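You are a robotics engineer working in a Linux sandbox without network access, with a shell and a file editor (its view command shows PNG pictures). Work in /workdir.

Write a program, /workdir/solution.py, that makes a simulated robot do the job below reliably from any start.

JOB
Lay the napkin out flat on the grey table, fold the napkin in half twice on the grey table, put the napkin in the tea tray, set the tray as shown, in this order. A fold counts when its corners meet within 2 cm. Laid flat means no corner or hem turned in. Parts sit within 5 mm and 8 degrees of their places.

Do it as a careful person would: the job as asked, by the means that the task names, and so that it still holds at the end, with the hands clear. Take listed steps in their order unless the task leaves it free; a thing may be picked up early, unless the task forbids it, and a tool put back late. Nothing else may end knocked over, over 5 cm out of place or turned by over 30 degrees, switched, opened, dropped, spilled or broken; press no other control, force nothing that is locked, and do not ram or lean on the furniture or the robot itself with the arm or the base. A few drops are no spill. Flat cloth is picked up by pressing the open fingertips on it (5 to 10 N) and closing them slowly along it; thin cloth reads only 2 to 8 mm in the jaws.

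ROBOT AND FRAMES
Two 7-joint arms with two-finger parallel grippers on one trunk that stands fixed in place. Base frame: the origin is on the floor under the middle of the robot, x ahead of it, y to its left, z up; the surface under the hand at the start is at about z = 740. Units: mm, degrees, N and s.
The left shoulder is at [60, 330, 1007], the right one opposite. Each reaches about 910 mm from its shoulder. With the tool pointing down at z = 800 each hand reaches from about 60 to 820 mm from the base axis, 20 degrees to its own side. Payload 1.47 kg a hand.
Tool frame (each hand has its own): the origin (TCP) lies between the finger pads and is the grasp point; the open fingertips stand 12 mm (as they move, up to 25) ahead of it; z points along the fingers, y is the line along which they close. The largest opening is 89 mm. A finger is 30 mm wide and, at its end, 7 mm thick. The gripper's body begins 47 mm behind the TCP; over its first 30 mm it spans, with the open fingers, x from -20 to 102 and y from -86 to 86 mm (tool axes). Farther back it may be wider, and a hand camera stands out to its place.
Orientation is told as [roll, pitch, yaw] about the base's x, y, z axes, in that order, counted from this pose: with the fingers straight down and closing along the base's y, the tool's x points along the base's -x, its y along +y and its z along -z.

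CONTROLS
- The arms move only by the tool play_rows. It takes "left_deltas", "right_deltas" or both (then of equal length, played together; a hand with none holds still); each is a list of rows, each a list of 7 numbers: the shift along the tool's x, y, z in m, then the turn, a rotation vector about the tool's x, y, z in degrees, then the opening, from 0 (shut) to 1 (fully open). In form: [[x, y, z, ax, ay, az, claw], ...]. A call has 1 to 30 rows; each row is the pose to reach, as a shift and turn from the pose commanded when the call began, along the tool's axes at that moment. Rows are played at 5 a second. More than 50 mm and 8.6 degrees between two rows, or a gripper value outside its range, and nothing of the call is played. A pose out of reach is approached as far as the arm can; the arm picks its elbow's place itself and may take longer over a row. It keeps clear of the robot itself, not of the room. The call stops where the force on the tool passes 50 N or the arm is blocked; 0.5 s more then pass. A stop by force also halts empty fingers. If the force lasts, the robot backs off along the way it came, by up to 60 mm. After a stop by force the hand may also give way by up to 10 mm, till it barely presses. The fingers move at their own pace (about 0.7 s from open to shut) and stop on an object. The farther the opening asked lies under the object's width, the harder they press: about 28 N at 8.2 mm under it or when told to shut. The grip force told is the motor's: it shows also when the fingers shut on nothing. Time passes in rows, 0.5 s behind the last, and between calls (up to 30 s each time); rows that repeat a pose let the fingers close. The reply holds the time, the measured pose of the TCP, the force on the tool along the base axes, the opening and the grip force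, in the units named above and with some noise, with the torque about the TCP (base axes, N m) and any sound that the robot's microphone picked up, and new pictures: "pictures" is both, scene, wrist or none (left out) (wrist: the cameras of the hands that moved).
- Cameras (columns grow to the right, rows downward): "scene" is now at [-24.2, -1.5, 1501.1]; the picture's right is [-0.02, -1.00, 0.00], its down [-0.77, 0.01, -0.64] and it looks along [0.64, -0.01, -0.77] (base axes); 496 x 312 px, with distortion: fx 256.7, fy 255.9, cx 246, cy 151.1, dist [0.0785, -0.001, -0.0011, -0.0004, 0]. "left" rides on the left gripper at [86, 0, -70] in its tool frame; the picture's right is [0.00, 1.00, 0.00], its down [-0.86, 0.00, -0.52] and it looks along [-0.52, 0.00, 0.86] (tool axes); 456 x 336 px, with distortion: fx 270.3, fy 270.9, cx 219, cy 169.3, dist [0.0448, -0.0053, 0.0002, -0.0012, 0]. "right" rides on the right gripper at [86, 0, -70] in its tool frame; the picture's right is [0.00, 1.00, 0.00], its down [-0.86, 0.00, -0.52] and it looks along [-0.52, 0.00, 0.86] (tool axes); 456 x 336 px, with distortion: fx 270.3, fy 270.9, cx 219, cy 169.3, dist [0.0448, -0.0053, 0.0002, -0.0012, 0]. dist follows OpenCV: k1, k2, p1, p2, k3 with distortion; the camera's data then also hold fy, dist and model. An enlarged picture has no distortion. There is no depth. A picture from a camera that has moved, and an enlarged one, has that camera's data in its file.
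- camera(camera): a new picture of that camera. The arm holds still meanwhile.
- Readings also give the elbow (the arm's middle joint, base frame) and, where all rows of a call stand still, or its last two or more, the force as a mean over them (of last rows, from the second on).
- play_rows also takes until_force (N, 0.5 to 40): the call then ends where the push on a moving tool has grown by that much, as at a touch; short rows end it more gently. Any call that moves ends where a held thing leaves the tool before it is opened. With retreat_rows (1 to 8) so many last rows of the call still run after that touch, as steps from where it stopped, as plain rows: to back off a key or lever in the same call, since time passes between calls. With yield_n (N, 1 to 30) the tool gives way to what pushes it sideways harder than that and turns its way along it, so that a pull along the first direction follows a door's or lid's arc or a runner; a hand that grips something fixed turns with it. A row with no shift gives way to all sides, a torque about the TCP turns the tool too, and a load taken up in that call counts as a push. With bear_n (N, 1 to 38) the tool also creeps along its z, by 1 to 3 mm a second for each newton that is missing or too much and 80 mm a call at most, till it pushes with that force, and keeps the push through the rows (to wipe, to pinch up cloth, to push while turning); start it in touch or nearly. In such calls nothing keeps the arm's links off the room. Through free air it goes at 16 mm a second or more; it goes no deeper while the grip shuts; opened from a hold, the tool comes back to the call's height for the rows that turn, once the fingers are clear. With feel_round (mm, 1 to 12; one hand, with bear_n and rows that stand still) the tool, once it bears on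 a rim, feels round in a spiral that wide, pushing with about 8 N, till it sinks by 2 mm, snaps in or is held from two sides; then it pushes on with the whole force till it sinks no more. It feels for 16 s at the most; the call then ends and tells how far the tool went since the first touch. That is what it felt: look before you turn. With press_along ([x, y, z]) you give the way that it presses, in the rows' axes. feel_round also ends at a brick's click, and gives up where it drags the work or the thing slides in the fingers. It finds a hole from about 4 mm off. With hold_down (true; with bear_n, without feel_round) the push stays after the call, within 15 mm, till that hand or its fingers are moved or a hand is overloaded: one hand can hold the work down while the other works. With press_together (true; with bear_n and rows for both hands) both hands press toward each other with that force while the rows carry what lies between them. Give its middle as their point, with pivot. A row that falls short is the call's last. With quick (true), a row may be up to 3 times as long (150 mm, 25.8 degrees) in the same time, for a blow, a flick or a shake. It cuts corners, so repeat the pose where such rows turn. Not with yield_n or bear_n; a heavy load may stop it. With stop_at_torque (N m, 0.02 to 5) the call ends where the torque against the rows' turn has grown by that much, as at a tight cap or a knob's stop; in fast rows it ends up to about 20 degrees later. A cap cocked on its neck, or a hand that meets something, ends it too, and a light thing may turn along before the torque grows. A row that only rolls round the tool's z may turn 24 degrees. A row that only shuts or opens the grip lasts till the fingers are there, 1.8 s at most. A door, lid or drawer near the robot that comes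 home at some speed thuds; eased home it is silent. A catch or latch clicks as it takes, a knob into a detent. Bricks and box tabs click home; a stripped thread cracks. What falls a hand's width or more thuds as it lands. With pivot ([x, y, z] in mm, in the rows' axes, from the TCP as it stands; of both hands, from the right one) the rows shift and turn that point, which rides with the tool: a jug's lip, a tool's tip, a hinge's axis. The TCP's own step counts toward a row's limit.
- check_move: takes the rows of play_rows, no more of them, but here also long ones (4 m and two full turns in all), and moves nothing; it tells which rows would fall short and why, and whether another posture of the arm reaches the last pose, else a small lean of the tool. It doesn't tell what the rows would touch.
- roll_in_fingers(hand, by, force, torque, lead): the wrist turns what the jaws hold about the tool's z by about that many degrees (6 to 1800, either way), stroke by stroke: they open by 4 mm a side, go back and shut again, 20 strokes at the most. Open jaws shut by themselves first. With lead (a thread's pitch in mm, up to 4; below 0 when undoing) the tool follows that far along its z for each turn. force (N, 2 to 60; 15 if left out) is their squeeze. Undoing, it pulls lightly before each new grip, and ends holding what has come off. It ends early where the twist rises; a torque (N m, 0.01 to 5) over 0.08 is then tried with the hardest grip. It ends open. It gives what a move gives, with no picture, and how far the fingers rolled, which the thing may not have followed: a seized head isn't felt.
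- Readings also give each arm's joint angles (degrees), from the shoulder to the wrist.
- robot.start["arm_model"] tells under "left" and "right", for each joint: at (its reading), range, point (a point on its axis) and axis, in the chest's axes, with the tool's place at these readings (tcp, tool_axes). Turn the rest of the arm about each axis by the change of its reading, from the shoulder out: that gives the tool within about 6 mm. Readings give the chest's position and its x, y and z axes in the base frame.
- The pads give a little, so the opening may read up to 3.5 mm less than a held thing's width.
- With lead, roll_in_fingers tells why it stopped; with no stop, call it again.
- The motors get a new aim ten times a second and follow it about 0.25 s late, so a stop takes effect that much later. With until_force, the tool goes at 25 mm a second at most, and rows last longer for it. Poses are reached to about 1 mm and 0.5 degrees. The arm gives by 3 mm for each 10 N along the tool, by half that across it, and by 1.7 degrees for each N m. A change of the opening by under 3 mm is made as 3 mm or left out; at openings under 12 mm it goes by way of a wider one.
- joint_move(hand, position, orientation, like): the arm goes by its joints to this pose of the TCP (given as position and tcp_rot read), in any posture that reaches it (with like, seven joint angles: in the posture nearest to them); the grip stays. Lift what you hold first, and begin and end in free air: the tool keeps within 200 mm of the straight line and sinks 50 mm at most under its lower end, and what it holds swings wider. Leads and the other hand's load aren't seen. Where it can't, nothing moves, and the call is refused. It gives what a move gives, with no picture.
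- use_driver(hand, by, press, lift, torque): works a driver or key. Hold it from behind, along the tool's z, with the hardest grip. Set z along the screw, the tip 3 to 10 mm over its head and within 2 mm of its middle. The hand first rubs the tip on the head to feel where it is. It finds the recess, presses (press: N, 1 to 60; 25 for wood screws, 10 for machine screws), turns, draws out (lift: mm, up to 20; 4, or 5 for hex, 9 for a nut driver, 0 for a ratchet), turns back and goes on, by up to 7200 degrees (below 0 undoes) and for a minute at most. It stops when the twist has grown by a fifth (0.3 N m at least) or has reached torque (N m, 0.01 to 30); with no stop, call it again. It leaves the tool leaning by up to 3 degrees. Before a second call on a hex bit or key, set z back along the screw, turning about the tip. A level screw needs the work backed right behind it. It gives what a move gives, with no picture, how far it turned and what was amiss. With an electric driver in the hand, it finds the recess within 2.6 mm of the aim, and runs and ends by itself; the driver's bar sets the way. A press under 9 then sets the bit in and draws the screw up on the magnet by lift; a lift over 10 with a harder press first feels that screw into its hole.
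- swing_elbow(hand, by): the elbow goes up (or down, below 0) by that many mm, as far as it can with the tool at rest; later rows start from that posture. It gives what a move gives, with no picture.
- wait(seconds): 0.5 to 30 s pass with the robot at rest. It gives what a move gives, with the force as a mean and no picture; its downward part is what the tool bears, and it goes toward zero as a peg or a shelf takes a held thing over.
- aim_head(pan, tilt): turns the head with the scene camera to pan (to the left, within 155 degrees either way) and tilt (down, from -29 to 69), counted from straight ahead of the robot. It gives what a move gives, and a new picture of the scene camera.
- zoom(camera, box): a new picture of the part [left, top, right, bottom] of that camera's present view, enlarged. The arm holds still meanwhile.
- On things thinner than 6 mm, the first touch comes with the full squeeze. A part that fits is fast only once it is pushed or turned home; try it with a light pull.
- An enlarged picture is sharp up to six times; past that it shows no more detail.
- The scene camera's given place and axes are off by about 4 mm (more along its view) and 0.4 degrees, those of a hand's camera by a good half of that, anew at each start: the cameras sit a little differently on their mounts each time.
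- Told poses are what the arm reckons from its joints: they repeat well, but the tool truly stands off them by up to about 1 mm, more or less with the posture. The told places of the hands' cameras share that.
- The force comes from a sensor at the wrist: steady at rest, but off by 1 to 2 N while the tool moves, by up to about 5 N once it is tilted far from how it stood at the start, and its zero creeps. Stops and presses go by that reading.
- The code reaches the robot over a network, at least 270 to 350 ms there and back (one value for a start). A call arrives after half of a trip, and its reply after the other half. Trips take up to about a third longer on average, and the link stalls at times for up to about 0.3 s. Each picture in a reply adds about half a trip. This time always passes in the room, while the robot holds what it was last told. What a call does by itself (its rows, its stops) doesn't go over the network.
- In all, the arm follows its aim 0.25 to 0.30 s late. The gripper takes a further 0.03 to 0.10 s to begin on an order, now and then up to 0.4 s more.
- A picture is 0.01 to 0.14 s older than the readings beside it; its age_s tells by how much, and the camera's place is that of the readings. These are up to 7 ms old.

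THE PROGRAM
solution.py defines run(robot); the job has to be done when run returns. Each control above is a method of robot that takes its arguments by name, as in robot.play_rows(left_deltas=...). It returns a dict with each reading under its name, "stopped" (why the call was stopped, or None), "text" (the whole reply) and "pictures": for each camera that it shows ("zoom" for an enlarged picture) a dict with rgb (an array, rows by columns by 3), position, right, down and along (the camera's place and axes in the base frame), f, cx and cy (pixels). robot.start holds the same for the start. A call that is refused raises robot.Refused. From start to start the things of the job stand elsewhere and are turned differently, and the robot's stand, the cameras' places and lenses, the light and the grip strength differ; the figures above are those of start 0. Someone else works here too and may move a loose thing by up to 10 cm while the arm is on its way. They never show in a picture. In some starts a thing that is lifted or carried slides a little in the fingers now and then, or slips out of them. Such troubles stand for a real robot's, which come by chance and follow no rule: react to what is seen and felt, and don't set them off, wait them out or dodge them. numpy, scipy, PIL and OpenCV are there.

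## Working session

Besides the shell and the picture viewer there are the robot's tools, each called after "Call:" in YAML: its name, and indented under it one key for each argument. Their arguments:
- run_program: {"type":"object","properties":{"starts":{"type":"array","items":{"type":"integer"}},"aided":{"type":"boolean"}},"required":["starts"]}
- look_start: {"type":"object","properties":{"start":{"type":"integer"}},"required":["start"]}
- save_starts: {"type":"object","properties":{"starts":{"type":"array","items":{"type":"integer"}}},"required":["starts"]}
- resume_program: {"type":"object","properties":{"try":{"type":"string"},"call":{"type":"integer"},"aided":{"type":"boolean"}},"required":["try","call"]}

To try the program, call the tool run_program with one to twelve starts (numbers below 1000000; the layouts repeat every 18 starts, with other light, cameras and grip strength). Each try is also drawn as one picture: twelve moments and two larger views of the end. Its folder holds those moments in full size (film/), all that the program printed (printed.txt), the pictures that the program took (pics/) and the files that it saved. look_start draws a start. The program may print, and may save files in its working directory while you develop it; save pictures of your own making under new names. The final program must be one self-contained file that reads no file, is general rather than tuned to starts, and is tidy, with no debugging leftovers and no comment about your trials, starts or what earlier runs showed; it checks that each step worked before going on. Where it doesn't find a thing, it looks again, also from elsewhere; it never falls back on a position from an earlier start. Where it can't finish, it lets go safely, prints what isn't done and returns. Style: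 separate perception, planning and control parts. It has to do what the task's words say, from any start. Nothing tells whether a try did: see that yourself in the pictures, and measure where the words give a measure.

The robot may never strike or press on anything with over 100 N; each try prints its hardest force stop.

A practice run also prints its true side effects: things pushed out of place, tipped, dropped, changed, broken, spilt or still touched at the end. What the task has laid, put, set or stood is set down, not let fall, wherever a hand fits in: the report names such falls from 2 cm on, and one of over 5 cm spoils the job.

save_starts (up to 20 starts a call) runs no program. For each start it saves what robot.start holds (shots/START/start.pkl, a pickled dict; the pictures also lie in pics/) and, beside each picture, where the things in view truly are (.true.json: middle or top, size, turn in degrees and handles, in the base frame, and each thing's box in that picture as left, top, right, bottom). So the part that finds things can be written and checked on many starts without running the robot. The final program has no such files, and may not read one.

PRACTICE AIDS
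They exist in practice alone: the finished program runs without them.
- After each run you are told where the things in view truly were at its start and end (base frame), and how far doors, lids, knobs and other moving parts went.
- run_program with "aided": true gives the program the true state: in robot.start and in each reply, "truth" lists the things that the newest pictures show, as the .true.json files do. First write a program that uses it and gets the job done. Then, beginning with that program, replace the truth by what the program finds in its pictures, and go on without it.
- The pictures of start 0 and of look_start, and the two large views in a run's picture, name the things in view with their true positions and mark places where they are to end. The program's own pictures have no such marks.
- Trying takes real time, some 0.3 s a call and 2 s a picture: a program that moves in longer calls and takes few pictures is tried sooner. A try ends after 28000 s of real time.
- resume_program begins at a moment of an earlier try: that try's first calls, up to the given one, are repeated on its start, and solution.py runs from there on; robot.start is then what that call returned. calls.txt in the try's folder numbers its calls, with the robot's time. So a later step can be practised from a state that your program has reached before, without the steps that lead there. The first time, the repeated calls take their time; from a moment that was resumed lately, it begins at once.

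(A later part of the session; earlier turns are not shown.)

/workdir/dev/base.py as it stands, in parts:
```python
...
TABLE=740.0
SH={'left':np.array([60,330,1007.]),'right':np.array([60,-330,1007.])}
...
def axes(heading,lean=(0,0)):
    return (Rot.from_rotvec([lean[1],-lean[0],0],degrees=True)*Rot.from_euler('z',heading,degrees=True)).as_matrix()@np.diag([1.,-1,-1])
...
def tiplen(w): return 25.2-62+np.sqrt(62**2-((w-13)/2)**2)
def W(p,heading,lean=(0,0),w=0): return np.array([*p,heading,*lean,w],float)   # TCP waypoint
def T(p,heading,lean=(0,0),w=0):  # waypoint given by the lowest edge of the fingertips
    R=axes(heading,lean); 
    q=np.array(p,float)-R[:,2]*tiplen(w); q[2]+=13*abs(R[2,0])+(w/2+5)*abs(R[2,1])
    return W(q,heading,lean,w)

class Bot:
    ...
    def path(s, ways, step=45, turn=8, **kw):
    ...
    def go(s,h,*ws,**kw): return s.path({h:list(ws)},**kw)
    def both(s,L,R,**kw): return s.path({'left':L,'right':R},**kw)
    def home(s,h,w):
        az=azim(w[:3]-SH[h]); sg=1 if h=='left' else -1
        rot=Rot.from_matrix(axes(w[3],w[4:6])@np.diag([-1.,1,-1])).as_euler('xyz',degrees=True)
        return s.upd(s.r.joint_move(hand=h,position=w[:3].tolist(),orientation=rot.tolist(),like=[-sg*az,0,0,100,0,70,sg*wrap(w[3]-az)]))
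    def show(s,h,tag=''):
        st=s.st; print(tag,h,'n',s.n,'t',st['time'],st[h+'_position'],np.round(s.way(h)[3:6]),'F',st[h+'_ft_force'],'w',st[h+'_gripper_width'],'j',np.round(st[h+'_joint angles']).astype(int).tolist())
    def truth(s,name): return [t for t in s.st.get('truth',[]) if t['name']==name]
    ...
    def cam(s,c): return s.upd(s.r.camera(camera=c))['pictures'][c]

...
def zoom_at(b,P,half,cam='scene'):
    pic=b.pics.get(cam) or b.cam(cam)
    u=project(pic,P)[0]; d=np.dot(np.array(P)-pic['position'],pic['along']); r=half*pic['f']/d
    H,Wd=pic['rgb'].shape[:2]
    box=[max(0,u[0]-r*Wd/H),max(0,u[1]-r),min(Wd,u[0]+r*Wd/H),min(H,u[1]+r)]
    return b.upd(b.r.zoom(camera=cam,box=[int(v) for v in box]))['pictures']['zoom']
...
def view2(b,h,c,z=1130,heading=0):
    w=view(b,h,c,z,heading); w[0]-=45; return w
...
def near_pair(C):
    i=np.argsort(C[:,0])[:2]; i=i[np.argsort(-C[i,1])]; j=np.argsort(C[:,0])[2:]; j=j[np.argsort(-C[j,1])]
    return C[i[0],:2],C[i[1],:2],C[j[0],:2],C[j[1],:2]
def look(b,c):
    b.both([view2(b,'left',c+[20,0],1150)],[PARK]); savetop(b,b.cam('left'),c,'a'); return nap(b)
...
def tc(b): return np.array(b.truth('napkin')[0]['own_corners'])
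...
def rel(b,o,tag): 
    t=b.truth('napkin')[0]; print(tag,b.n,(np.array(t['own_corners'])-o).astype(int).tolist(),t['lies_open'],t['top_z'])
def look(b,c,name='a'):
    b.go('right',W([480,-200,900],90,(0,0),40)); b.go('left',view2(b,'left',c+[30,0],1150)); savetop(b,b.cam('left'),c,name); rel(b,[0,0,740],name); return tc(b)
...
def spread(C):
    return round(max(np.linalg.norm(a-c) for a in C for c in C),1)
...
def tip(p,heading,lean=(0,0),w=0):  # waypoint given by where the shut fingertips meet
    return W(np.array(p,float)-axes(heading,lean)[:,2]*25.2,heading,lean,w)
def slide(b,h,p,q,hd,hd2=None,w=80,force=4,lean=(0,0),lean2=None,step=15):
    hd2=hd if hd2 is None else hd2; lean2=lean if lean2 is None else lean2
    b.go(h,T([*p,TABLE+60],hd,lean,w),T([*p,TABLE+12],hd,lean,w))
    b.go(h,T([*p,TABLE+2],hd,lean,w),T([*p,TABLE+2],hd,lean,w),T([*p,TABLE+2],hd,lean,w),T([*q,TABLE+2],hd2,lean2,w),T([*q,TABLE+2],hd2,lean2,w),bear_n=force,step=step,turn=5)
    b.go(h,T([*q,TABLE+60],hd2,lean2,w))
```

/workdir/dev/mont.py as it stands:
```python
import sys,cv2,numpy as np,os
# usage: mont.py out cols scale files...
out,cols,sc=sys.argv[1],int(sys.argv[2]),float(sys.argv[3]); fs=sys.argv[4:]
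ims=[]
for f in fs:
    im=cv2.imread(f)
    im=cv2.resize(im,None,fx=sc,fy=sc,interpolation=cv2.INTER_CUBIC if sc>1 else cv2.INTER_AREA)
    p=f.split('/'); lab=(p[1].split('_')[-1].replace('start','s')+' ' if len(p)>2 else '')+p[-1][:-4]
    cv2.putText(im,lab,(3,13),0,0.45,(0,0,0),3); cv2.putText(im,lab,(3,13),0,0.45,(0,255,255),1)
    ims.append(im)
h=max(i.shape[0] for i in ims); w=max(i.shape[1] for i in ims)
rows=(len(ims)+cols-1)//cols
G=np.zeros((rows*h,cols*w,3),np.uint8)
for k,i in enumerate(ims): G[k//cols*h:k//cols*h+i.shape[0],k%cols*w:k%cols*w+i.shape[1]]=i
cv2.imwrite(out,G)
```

Call:
resume_program:
  try: "runs/016_start1"
  call: 54
  aided: true

```text
start 1: the program ran to its end; ended at 245 s after 16 calls; force stops 0; side effects: none; picture: runs/022_start1/film.png
truly, at the start (base frame, mm): napkin middle [562.0, 254.0, 758.0], its own corners [[488.0, 256.0, 741.0], [553.0, 337.0, 747.0], [694.0, 296.0, 741.0], [535.0, 155.0, 741.0]], 33% lying open; grey table top [700.0, -185.0, 740.0], turned 90.0 degrees; tea tray top [642.0, -423.0, 745.0], turned -92.0 degrees; tea tray middle [644.0, -373.0, 749.0], turned -92.0 degrees; red saucer middle [444.0, -207.0, 756.0], turned -89.0 degrees; green tea beaker middle [446.0, -354.0, 774.0], turned -89.0 degrees; red saucer middle [445.0, -282.0, 756.0], turned -89.0 degrees; green tea beaker middle [447.0, -422.0, 774.0], turned -89.0 degrees; copper tea caddy middle [456.0, -545.0, 774.0], turned 178.0 degrees; cup board middle [446.0, -346.0, 744.0], turned -89.0 degrees
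truly, at the end (base frame, mm): napkin middle [626.0, 244.0, 747.0], its own corners [[688.0, 168.0, 741.0], [722.0, 324.0, 741.0], [683.0, 135.0, 751.0], [671.0, 172.0, 747.0]], 33% lying open; grey table top [700.0, -185.0, 740.0], turned 90.0 degrees; tea tray top [642.0, -423.0, 745.0], turned -92.0 degrees; tea tray middle [644.0, -373.0, 749.0], turned -92.0 degrees; red saucer middle [444.0, -207.0, 756.0], turned -89.0 degrees; green tea beaker middle [446.0, -354.0, 774.0], turned -89.0 degrees; red saucer middle [445.0, -282.0, 756.0], turned -89.0 degrees; green tea beaker middle [447.0, -422.0, 774.0], turned -89.0 degrees; copper tea caddy middle [456.0, -545.0, 774.0], turned 178.0 degrees; cup board middle [446.0, -346.0, 744.0], turned -89.0 degrees; tea tray leaflet middle [892.0, -109.0, 873.0], turned -87.0 degrees
slid 4 [[687, 154, 4], [683, 434, -23], [694, 437, 5], [671, 158, 9]] 0.5 754.0
closed left n 8 t 230.1 [629.1, 438.3, 756.8] [  0.  -0. -45.] F [-0.3, 3.2, 0.7] w 1.5 j [-24, 53, -1, 79, 42, 76, -46]
closed 8 [[687, 168, 4], [677, 425, -41], [683, 455, 4], [672, 171, 9]] 0.47 756.0
g 17.5 S 244.5
held 12 [[688, 168, 1], [722, 324, 1], [682, 140, 24], [672, 172, 8]] 0.32 778.0
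fold2 13 [[688, 168, 1], [722, 324, 1], [683, 135, 11], [671, 172, 7]] 0.33 775.0
fold2 16 [[688, 168, 1], [722, 324, 1], [683, 135, 11], [671, 172, 7]] 0.33 775.0
193.2
```

```bash
cd /workdir; ls runs/022_start1/pics/*.png; python3 dev/mont.py tmp/a.png 3 0.8 runs/022_start1/pics/09*.png runs/022_start1/pics/1*.png 2>/dev/null || python3 dev/mont.py tmp/a.png 3 0.8 runs/022_start1/pics/*.png
```

```text
runs/022_start1/pics/084_left.png
runs/022_start1/pics/090_scene.png
runs/022_start1/pics/091_zoom.png
runs/022_start1/pics/092_left.png
runs/022_start1/pics/093_left.png
runs/022_start1/pics/096_zoom.png
runs/022_start1/pics/098_zoom.png
runs/022_start1/pics/103_left.png
```

View /workdir/tmp/a.png

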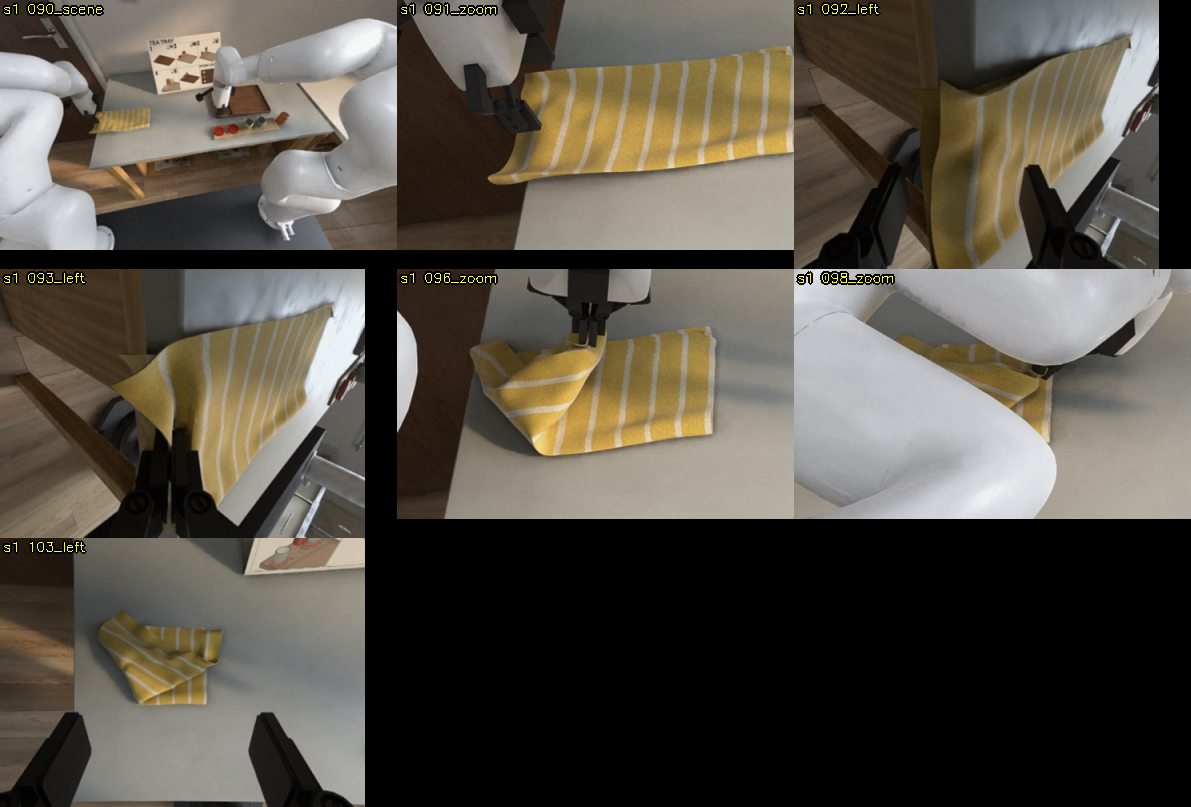

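```bash
cd /workdir; cat > dev/e1.py <<'E'
def run(robot):
    b=Bot(robot); O=[0,0,740]; yl=410; L=22; h='left'
    b.both([W([600,330,900],90,(0,0),80)],[W([480,-400,950],0,(0,0),80)])
    C=tc(b); i=np.argsort(-C[:,1]); yh=C[i[:2],1].mean(); xf=C[:,0].max()-3; xm=xf-72
    slide(b,h,[xm,yh-50],[xm,yl+L-50],90); rel(b,O,'slid')
    C=tc(b); th=68; xg=xm+10; y0=yl+3
    b.go(h,tip([xg,yl+60,TABLE+100],0,(0,-30),64),tip([xg,yl+50,TABLE+15],0,(0,-th),64),tip([xg,y0,TABLE+1],0,(0,-th),64),pictures='wrist')
    b.go(h,*[tip([xg,y0,TABLE+1],0,(0,-th),w) for w in (48,32,16,0,0,0)],pictures='wrist'); b.show(h,'closed'); rel(b,O,'closed')
    C=tc(b); yr=C[i[2:],1].mean(); g=C[i[:2],1].mean()-y0; S=y0-(yr+g); print('g',g,'S',S)
    P=[(0.02,20,-55),(0.15,50,-30),(0.35,75,0),(0.6,75,20),(0.85,45,40),(1,20,50)]
    b.go(h,*[tip([xg,y0-S*a,TABLE+z],0,(0,ln)) for a,z,ln in P[:3]],step=20); zoom_at(b,[xm,yl-100,740],130)
    b.go(h,*[tip([xg,y0-S*a,TABLE+z],0,(0,ln)) for a,z,ln in P[3:]],step=20,pictures='wrist'); rel(b,O,'held')
    b.go(h,*[tip([xg,y0-S,TABLE+20],0,(0,50),w) for w in (10,20,20)],tip([xg,y0-S-35,TABLE+30],0,(0,50),20),tip([xg,y0-S-60,TABLE+100],0,(0,20),20),step=15)
    C=look(b,np.array([xm,yr+70]),'fold2'); print(spread(C))
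E
cat dev/base.py dev/e1.py > solution.py; cat > dev/m.sh <<'E'
#!/bin/bash
# montage of the pictures of the newest run: m.sh cols scale [skip]
cd /workdir; d=runs/$(ls runs | tail -1); python3 dev/mont.py tmp/a.png $1 $2 $(ls $d/pics/*.png | tail -n +$((${3:-0}+1)))
E
chmod +x dev/m.sh
```

```text
(no output)
```

Call:
resume_program:
  try: "runs/016_start1"
  call: 54
  aided: true

```text
start 1: the program ran to its end; ended at 241 s after 14 calls; force stops 0; side effects: none; picture: runs/023_start1/film.png
truly, at the start (base frame, mm): napkin middle [562.0, 254.0, 758.0], its own corners [[488.0, 256.0, 741.0], [553.0, 337.0, 747.0], [694.0, 296.0, 741.0], [535.0, 155.0, 741.0]], 33% lying open; grey table top [700.0, -185.0, 740.0], turned 90.0 degrees; tea tray top [642.0, -423.0, 745.0], turned -92.0 degrees; tea tray middle [644.0, -373.0, 749.0], turned -92.0 degrees; red saucer middle [444.0, -207.0, 756.0], turned -89.0 degrees; green tea beaker middle [446.0, -354.0, 774.0], turned -89.0 degrees; red saucer middle [445.0, -282.0, 756.0], turned -89.0 degrees; green tea beaker middle [447.0, -422.0, 774.0], turned -89.0 degrees; copper tea caddy middle [456.0, -545.0, 774.0], turned 178.0 degrees; cup board middle [446.0, -346.0, 744.0], turned -89.0 degrees
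truly, at the end (base frame, mm): napkin middle [617.0, 211.0, 744.0], its own corners [[687.0, 145.0, 741.0], [682.0, 143.0, 754.0], [693.0, 150.0, 754.0], [673.0, 149.0, 748.0]], 26% lying open; grey table top [700.0, -185.0, 740.0], turned 90.0 degrees; tea tray top [642.0, -423.0, 745.0], turned -92.0 degrees; tea tray middle [644.0, -373.0, 749.0], turned -92.0 degrees; red saucer middle [444.0, -207.0, 756.0], turned -89.0 degrees; green tea beaker middle [446.0, -354.0, 774.0], turned -89.0 degrees; red saucer middle [445.0, -282.0, 756.0], turned -89.0 degrees; green tea beaker middle [447.0, -422.0, 774.0], turned -89.0 degrees; copper tea caddy middle [456.0, -545.0, 774.0], turned 178.0 degrees; cup board middle [446.0, -346.0, 744.0], turned -89.0 degrees; tea tray leaflet middle [892.0, -109.0, 873.0], turned -87.0 degrees
slid 4 [[686, 145, 4], [685, 436, -4], [693, 427, 8], [670, 148, 9]] 0.5 755.0
closed left n 6 t 224.0 [625.5, 437.1, 751.6] [ -0.   0. -68.] F [0.1, 0.3, 3.7] w 2.4 j [-34, 70, 5, 61, 49, 95, -48]
closed 6 [[686, 145, 4], [684, 435, 9], [693, 428, 9], [670, 148, 9]] 0.51 757.0
g 18.5 S 248.0
held 10 [[687, 145, 1], [677, 140, 17], [693, 151, 14], [671, 149, 8]] 0.26 776.0
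fold2 14 [[687, 145, 1], [682, 143, 14], [693, 150, 14], [673, 149, 8]] 0.26 762.0
20.9
```

```bash
cd /workdir; dev/m.sh 3 0.7 1
```

```text
(no output)
```

View /workdir/tmp/a.png

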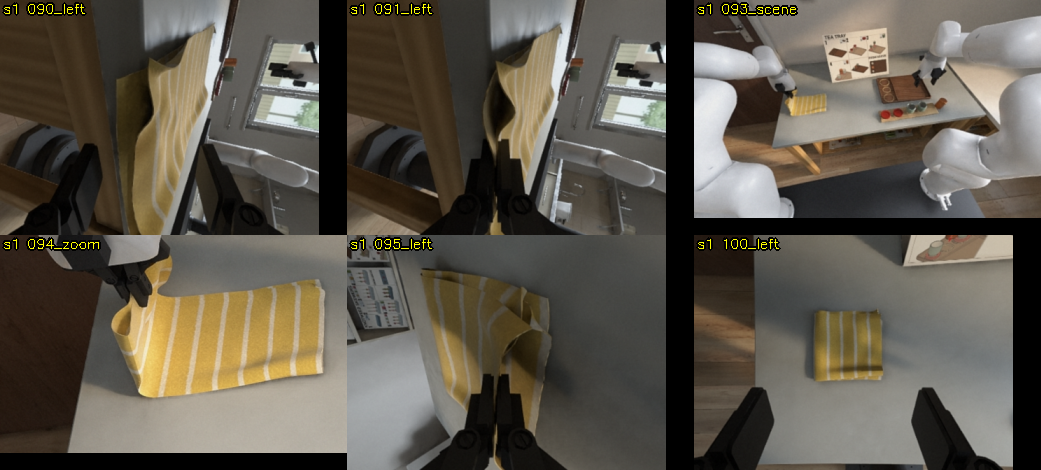

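```bash
cd /workdir; cat >> dev/base.py <<'E'
def low(p,heading,lean,w):  # waypoint given by the inner tip edge of the lower finger
    R=axes(heading,lean); y=R[:,1]*np.sign(R[2,1] if abs(R[2,1])>1e-3 else R[0,1])
    return W(np.array(p,float)+y*w/2-R[:,2]*tiplen(w),heading,lean,w)
def scoop(b,x0,ys,th=25,hd=90,pictures='none'):
    def at(u,z,w): return {h:low([x0+u,ys[h],TABLE+z],hd,(th,0),w) for h in ys}
    def run(L,**k): return b.path({h:[a[h] for a in L] for h in ys},**k)
    dz=86*np.sin(np.radians(th))-7
    run([at(-45,40,86),at(-40,-dz,86)])
    run([at(-15,-dz,86)],step=15,pictures=pictures)
    run([at(-4,-2,86),at(-2,5,86)],step=10,pictures=pictures)
    run([at(-1,5,w) for w in (72,58,44,30,16,0,0,0)],pictures=pictures)
E
cat > dev/e1.py <<'E'
def run(robot):
    b=Bot(robot); O=[0,0,740]; x0=365; L=24
    C=tc(b); nl,nr,fl,fr=near_pair(C); rel(b,O,'start')
    P={'left':nl+[48,-25],'right':nr+[48,25]}
    b.path({h:[T([*P[h],TABLE+90],90,(0,0),0),T([*P[h],TABLE+10],90,(0,0),0)] for h in P})
    Q={h:[x0-L+48,P[h][1]] for h in P}
    b.path({h:[T([*P[h],TABLE+2],90)]*3+[T([*Q[h],TABLE+2],90)]*2 for h in P},bear_n=4,step=15)
    b.path({h:[T([*Q[h],TABLE+50],90)] for h in P}); rel(b,O,'slid')
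    C=tc(b); nl,nr,fl,fr=near_pair(C); ys={'left':nl[1]-17,'right':nr[1]+17}
    scoop(b,x0,ys,pictures='wrist'); rel(b,O,'closed'); [b.show(h) for h in SH]
    C=tc(b); _,_,fl,fr=near_pair(C); g=L-5; E={'left':fl+[-g-4,-17],'right':fr+[-g-4,17]}
    def at(a,z,ln,w=0): return {h:tip([*(np.array([x0,ys[h]])*(1-a)+E[h]*a),TABLE+z],90,(ln,0),w) for h in SH}
    def run(L,**k): return b.path({h:[a[h] for a in L] for h in SH},**k)
    run([at(.05,35,20),at(.3,90,10),at(.6,90,10),at(.88,40,10),at(1,16,10)],step=25,pictures='wrist'); rel(b,O,'held'); print(E)
    run([at(1,16,10,15),at(1,16,10,30),at(1,18,10,45),at(1.03,30,10,45),at(1.03,90,10,45)],step=15); rel(b,O,'fold1')
    look(b,np.array([x0+200,nl[1]-147]),'fold1')
E
cat dev/base.py dev/e1.py > solution.py
```

```text
(no output)
```

Call:
resume_program:
  try: "runs/015_start1"
  call: 45
  aided: true

```text
start 1: the program ran to its end; ended at 185 s after 12 calls; force stops 0; side effects: none; picture: runs/024_start1/film.png
truly, at the start (base frame, mm): napkin middle [562.0, 254.0, 758.0], its own corners [[488.0, 256.0, 741.0], [553.0, 337.0, 747.0], [694.0, 296.0, 741.0], [535.0, 155.0, 741.0]], 33% lying open; grey table top [700.0, -185.0, 740.0], turned 90.0 degrees; tea tray top [642.0, -423.0, 745.0], turned -92.0 degrees; tea tray middle [644.0, -373.0, 749.0], turned -92.0 degrees; red saucer middle [444.0, -207.0, 756.0], turned -89.0 degrees; green tea beaker middle [446.0, -354.0, 774.0], turned -89.0 degrees; red saucer middle [445.0, -282.0, 756.0], turned -89.0 degrees; green tea beaker middle [447.0, -422.0, 774.0], turned -89.0 degrees; copper tea caddy middle [456.0, -545.0, 774.0], turned 178.0 degrees; cup board middle [446.0, -346.0, 744.0], turned -89.0 degrees
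truly, at the end (base frame, mm): napkin middle [555.0, 117.0, 743.0], its own corners [[620.0, -28.0, 754.0], [615.0, 261.0, 756.0], [587.0, 265.0, 746.0], [579.0, -22.0, 765.0]], 49% lying open; grey table top [700.0, -185.0, 740.0], turned 90.0 degrees; tea tray top [642.0, -423.0, 745.0], turned -92.0 degrees; tea tray middle [644.0, -373.0, 749.0], turned -92.0 degrees; red saucer middle [444.0, -207.0, 756.0], turned -89.0 degrees; green tea beaker middle [446.0, -354.0, 774.0], turned -89.0 degrees; red saucer middle [445.0, -282.0, 756.0], turned -89.0 degrees; green tea beaker middle [447.0, -422.0, 774.0], turned -89.0 degrees; copper tea caddy middle [456.0, -545.0, 774.0], turned 178.0 degrees; cup board middle [446.0, -346.0, 744.0], turned -89.0 degrees; tea tray leaflet middle [892.0, -109.0, 873.0], turned -87.0 degrees
start 0 [[685, -32, 14], [687, 254, 16], [408, 267, 1], [403, -29, 3]] 0.98 756.0
slid 3 [[627, -27, 14], [621, 261, 16], [352, 266, -14], [343, -28, 0]] 0.95 756.0
closed 7 [[620, -28, 14], [613, 262, 16], [363, 263, 7], [352, -17, 32]] 0.93 772.0
 left n 7 t 170.1 [353.6, 248.0, 767.8] [90. 25.  0.] F [0.1, -0.4, 0.1] w 2.0 j [82, -73, -93, 172, -117, 67, 173]
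 right n 7 t 170.1 [353.6, -10.6, 768.3] [90. 25.  0.] F [0.3, 0.1, 1.0] w 1.5 j [20, 14, 29, 142, -75, 26, 27]
held 8 [[621, -28, 14], [615, 261, 16], [589, 260, 18], [592, -16, 45]] 0.49 785.0
{'left': array([590., 245.]), 'right': array([597., -11.])}
fold1 9 [[620, -28, 14], [615, 261, 16], [587, 265, 6], [579, -22, 25]] 0.49 765.0
fold1 12 [[620, -28, 14], [615, 261, 16], [587, 265, 6], [579, -22, 25]] 0.49 765.0
```

```bash
cd /workdir; dev/m.sh 4 0.6 1
```

```text
(no output)
```

View /workdir/tmp/a.png

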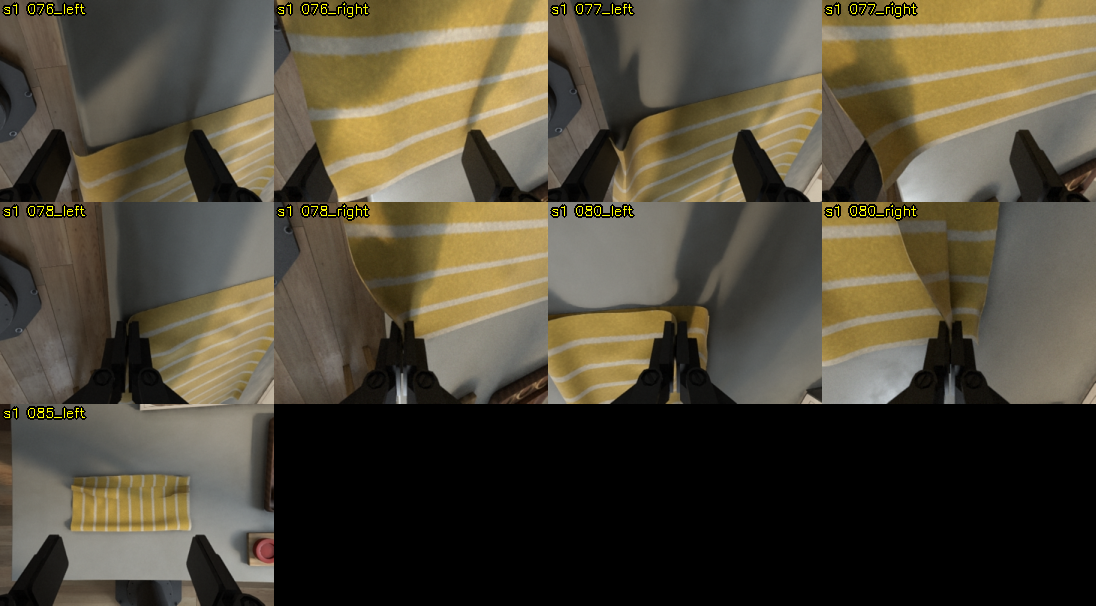

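```bash
cd /workdir; python3 - <<'E'
import cv2,numpy as np
a=cv2.imread('runs/024_start1/pics/085_left.png')[100:230,105:335]
b=cv2.imread('runs/016_start1/top_009_fold1.png')[60:320,60:460]
cv2.imwrite('tmp/a.png',np.vstack([cv2.resize(a,(800,452),interpolation=cv2.INTER_CUBIC),cv2.resize(b,(800,520),interpolation=cv2.INTER_CUBIC)[:400]]))
E
```

```text
(no output)
```

View /workdir/tmp/a.png

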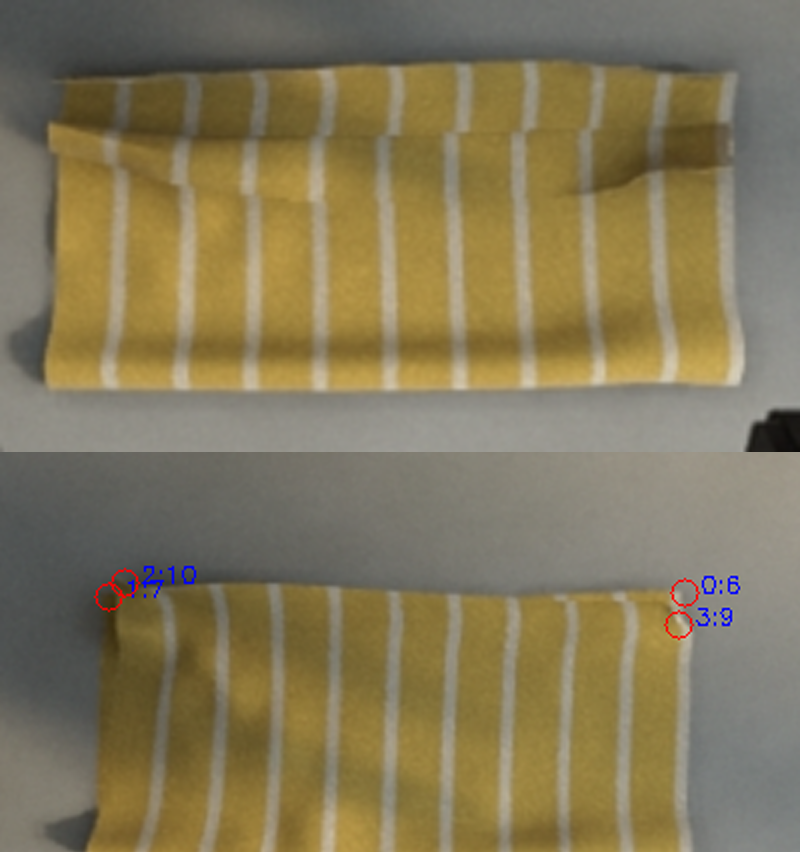

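```bash
cd /workdir; cat > dev/e1.py <<'E'
def run(robot):
    b=Bot(robot); O=[0,0,740]; x0=365; L=20
    C=tc(b); nl,nr,fl,fr=near_pair(C); rel(b,O,'start')
    P={'left':fl+[-3,-10],'right':fr+[-3,10]}
    for t in (3,25):
        b.path({h:[T([*(P[h]-[12,0]),TABLE+60],90,(6,0),0),T([*(P[h]-[12,0]),TABLE+14],90,(6,0),0),T([*P[h],TABLE+5],90,(6,0),0)] for h in P},step=10 if t>5 else 45)
        b.path({h:[T([*P[h],TABLE+2],90,(6,0))]*t for h in P},bear_n=10 if t<5 else 25); rel(b,O,'pressed')
        b.path({h:[T([*P[h],TABLE+50],90,(6,0))]*3 for h in P}); rel(b,O,'after')
    C=tc(b); nl,nr,fl,fr=near_pair(C)
    P={'left':nl+[48,-25],'right':nr+[48,25]}
    b.path({h:[T([*P[h],TABLE+90],90,(0,0),0),T([*P[h],TABLE+10],90,(0,0),0)] for h in P})
    Q={h:[x0-L+48,P[h][1]] for h in P}
    b.path({h:[T([*P[h],TABLE+2],90)]*3+[T([*Q[h],TABLE+2],90)]*2 for h in P},bear_n=4,step=15)
    b.path({h:[T([*Q[h],TABLE+50],90)] for h in P}); rel(b,O,'slid')
    C=tc(b); nl,nr,fl,fr=near_pair(C); ys={'left':nl[1]-17,'right':nr[1]+17}
    scoop(b,x0,ys); rel(b,O,'closed'); [b.show(h) for h in SH]
    C=tc(b); _,_,fl,fr=near_pair(C); g=L-3; E={'left':fl+[-g-6,-17],'right':fr+[-g-6,17]}
    def at(a,z,ln,w=0): return {h:tip([*(np.array([x0,ys[h]])*(1-a)+E[h]*a),TABLE+z],90,(ln,0),w) for h in SH}
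    def run(L,**k): return b.path({h:[a[h] for a in L] for h in SH},**k)
    run([at(.05,35,15),at(.3,90,-10),at(.6,90,-20),at(.88,40,-20),at(1,14,-20)],step=25,pictures='wrist'); rel(b,O,'held'); print(E)
    run([at(1,14,-20,12),at(1,15,-20,24),at(1.06,22,-15,30),at(1.15,45,-10,30),at(1.15,90,0,45)],step=15); rel(b,O,'fold1')
    look(b,np.array([x0+200,nl[1]-147]),'fold1')
E
cat dev/base.py dev/e1.py > solution.py
```

```text
(no output)
```

Call:
resume_program:
  try: "runs/015_start1"
  call: 45
  aided: true

```text
start 1: the program ran to its end; ended at 199 s after 18 calls; force stops 0; side effects: none; picture: runs/025_start1/film.png
truly, at the start (base frame, mm): napkin middle [562.0, 254.0, 758.0], its own corners [[488.0, 256.0, 741.0], [553.0, 337.0, 747.0], [694.0, 296.0, 741.0], [535.0, 155.0, 741.0]], 33% lying open; grey table top [700.0, -185.0, 740.0], turned 90.0 degrees; tea tray top [642.0, -423.0, 745.0], turned -92.0 degrees; tea tray middle [644.0, -373.0, 749.0], turned -92.0 degrees; red saucer middle [444.0, -207.0, 756.0], turned -89.0 degrees; green tea beaker middle [446.0, -354.0, 774.0], turned -89.0 degrees; red saucer middle [445.0, -282.0, 756.0], turned -89.0 degrees; green tea beaker middle [447.0, -422.0, 774.0], turned -89.0 degrees; copper tea caddy middle [456.0, -545.0, 774.0], turned 178.0 degrees; cup board middle [446.0, -346.0, 744.0], turned -89.0 degrees
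truly, at the end (base frame, mm): napkin middle [564.0, 117.0, 742.0], its own corners [[636.0, -29.0, 745.0], [632.0, 260.0, 756.0], [614.0, 265.0, 756.0], [632.0, -24.0, 752.0]], 50% lying open; grey table top [700.0, -185.0, 740.0], turned 90.0 degrees; tea tray top [642.0, -423.0, 745.0], turned -92.0 degrees; tea tray middle [644.0, -373.0, 749.0], turned -92.0 degrees; red saucer middle [444.0, -207.0, 756.0], turned -89.0 degrees; green tea beaker middle [446.0, -354.0, 774.0], turned -89.0 degrees; red saucer middle [445.0, -282.0, 756.0], turned -89.0 degrees; green tea beaker middle [447.0, -422.0, 774.0], turned -89.0 degrees; copper tea caddy middle [456.0, -545.0, 774.0], turned 178.0 degrees; cup board middle [446.0, -346.0, 744.0], turned -89.0 degrees; tea tray leaflet middle [892.0, -109.0, 873.0], turned -87.0 degrees
start 0 [[685, -32, 14], [687, 254, 16], [408, 267, 1], [403, -29, 3]] 0.98 756.0
pressed 2 [[699, -32, 3], [701, 254, 12], [410, 268, 1], [403, -28, 3]] 0.99 752.0
after 3 [[693, -33, 11], [694, 254, 15], [410, 268, 1], [403, -28, 3]] 0.97 755.0
pressed 5 [[704, -30, 2], [705, 253, 13], [416, 270, 1], [408, -26, 3]] 0.98 753.0
after 6 [[696, -34, 9], [698, 254, 15], [417, 270, 1], [408, -26, 3]] 0.98 755.0
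slid 9 [[640, -25, 9], [630, 263, 15], [356, 267, -14], [347, -27, 2]] 0.96 755.0
closed 13 [[631, -28, 9], [625, 263, 15], [367, 266, 1], [354, -18, 29]] 0.93 769.0
 left n 13 t 185.4 [354.0, 249.3, 770.0] [90. 25. -0.] F [1.1, -0.1, 4.9] w 2.0 j [82, -72, -93, 172, -117, 67, 173]
 right n 13 t 185.4 [353.7, -9.1, 768.9] [90. 25.  0.] F [0.9, 0.1, 3.1] w 1.5 j [26, 14, 24, 142, -73, 25, 26]
held 14 [[634, -29, 9], [631, 261, 16], [599, 264, 6], [616, -20, 37]] 0.5 777.0
{'left': array([602., 246.]), 'right': array([608., -11.])}
fold1 15 [[636, -29, 5], [632, 260, 16], [614, 265, 16], [632, -24, 12]] 0.5 756.0
fold1 18 [[636, -29, 5], [632, 260, 16], [614, 265, 16], [632, -24, 12]] 0.5 756.0
```

```bash
cd /workdir; cat > dev/e1.py <<'E'
def run(robot):
    b=Bot(robot); t=b.truth('grey table')[0]['top']; x0=t[0]-335; cy=t[1]; c=np.array(b.truth('napkin')[0]['centre'][:2])
    b.home('right',W([430,-330,1050],0,(0,0),88.8)); b.home('left',view2(b,'left',c+[20,0],1130))
    p=b.cam('left'); z=zoom_at(b,[*c,740],150,'left')
    pickle.dump(dict(pic=p,zoom=z,truth=b.st['truth'],start=robot.start['pictures'],t=t),open('view.pkl','wb'))
    if x0>270: return
    yl=cy+430; yr=cy+170
    for hd in (-90,90):
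        try:
            b.both([T([x0+100,yl,900],hd,(0,0),0)],[T([x0+100,yr,900],90,(0,0),0)])
            for th in (0,12,18):
                b.both([low([x0-20,yl,TABLE+80],hd,(th,0),86)],[low([x0-20,yr,TABLE+80],90,(th,0),86)])
                b.both([low([x0-20,yl,TABLE+55],hd,(th,0),86)],[low([x0-20,yr,TABLE+55],90,(th,0),86)]); b.show('left',f'{hd} {th}'); b.show('right')
            b.both([T([x0+100,yl,900],hd,(0,0),0)],[T([x0+100,yr,900],90,(0,0),0)])
        except Exception as e: print(e)
E
cat dev/base.py dev/e1.py > solution.py
```

```text
(no output)
```

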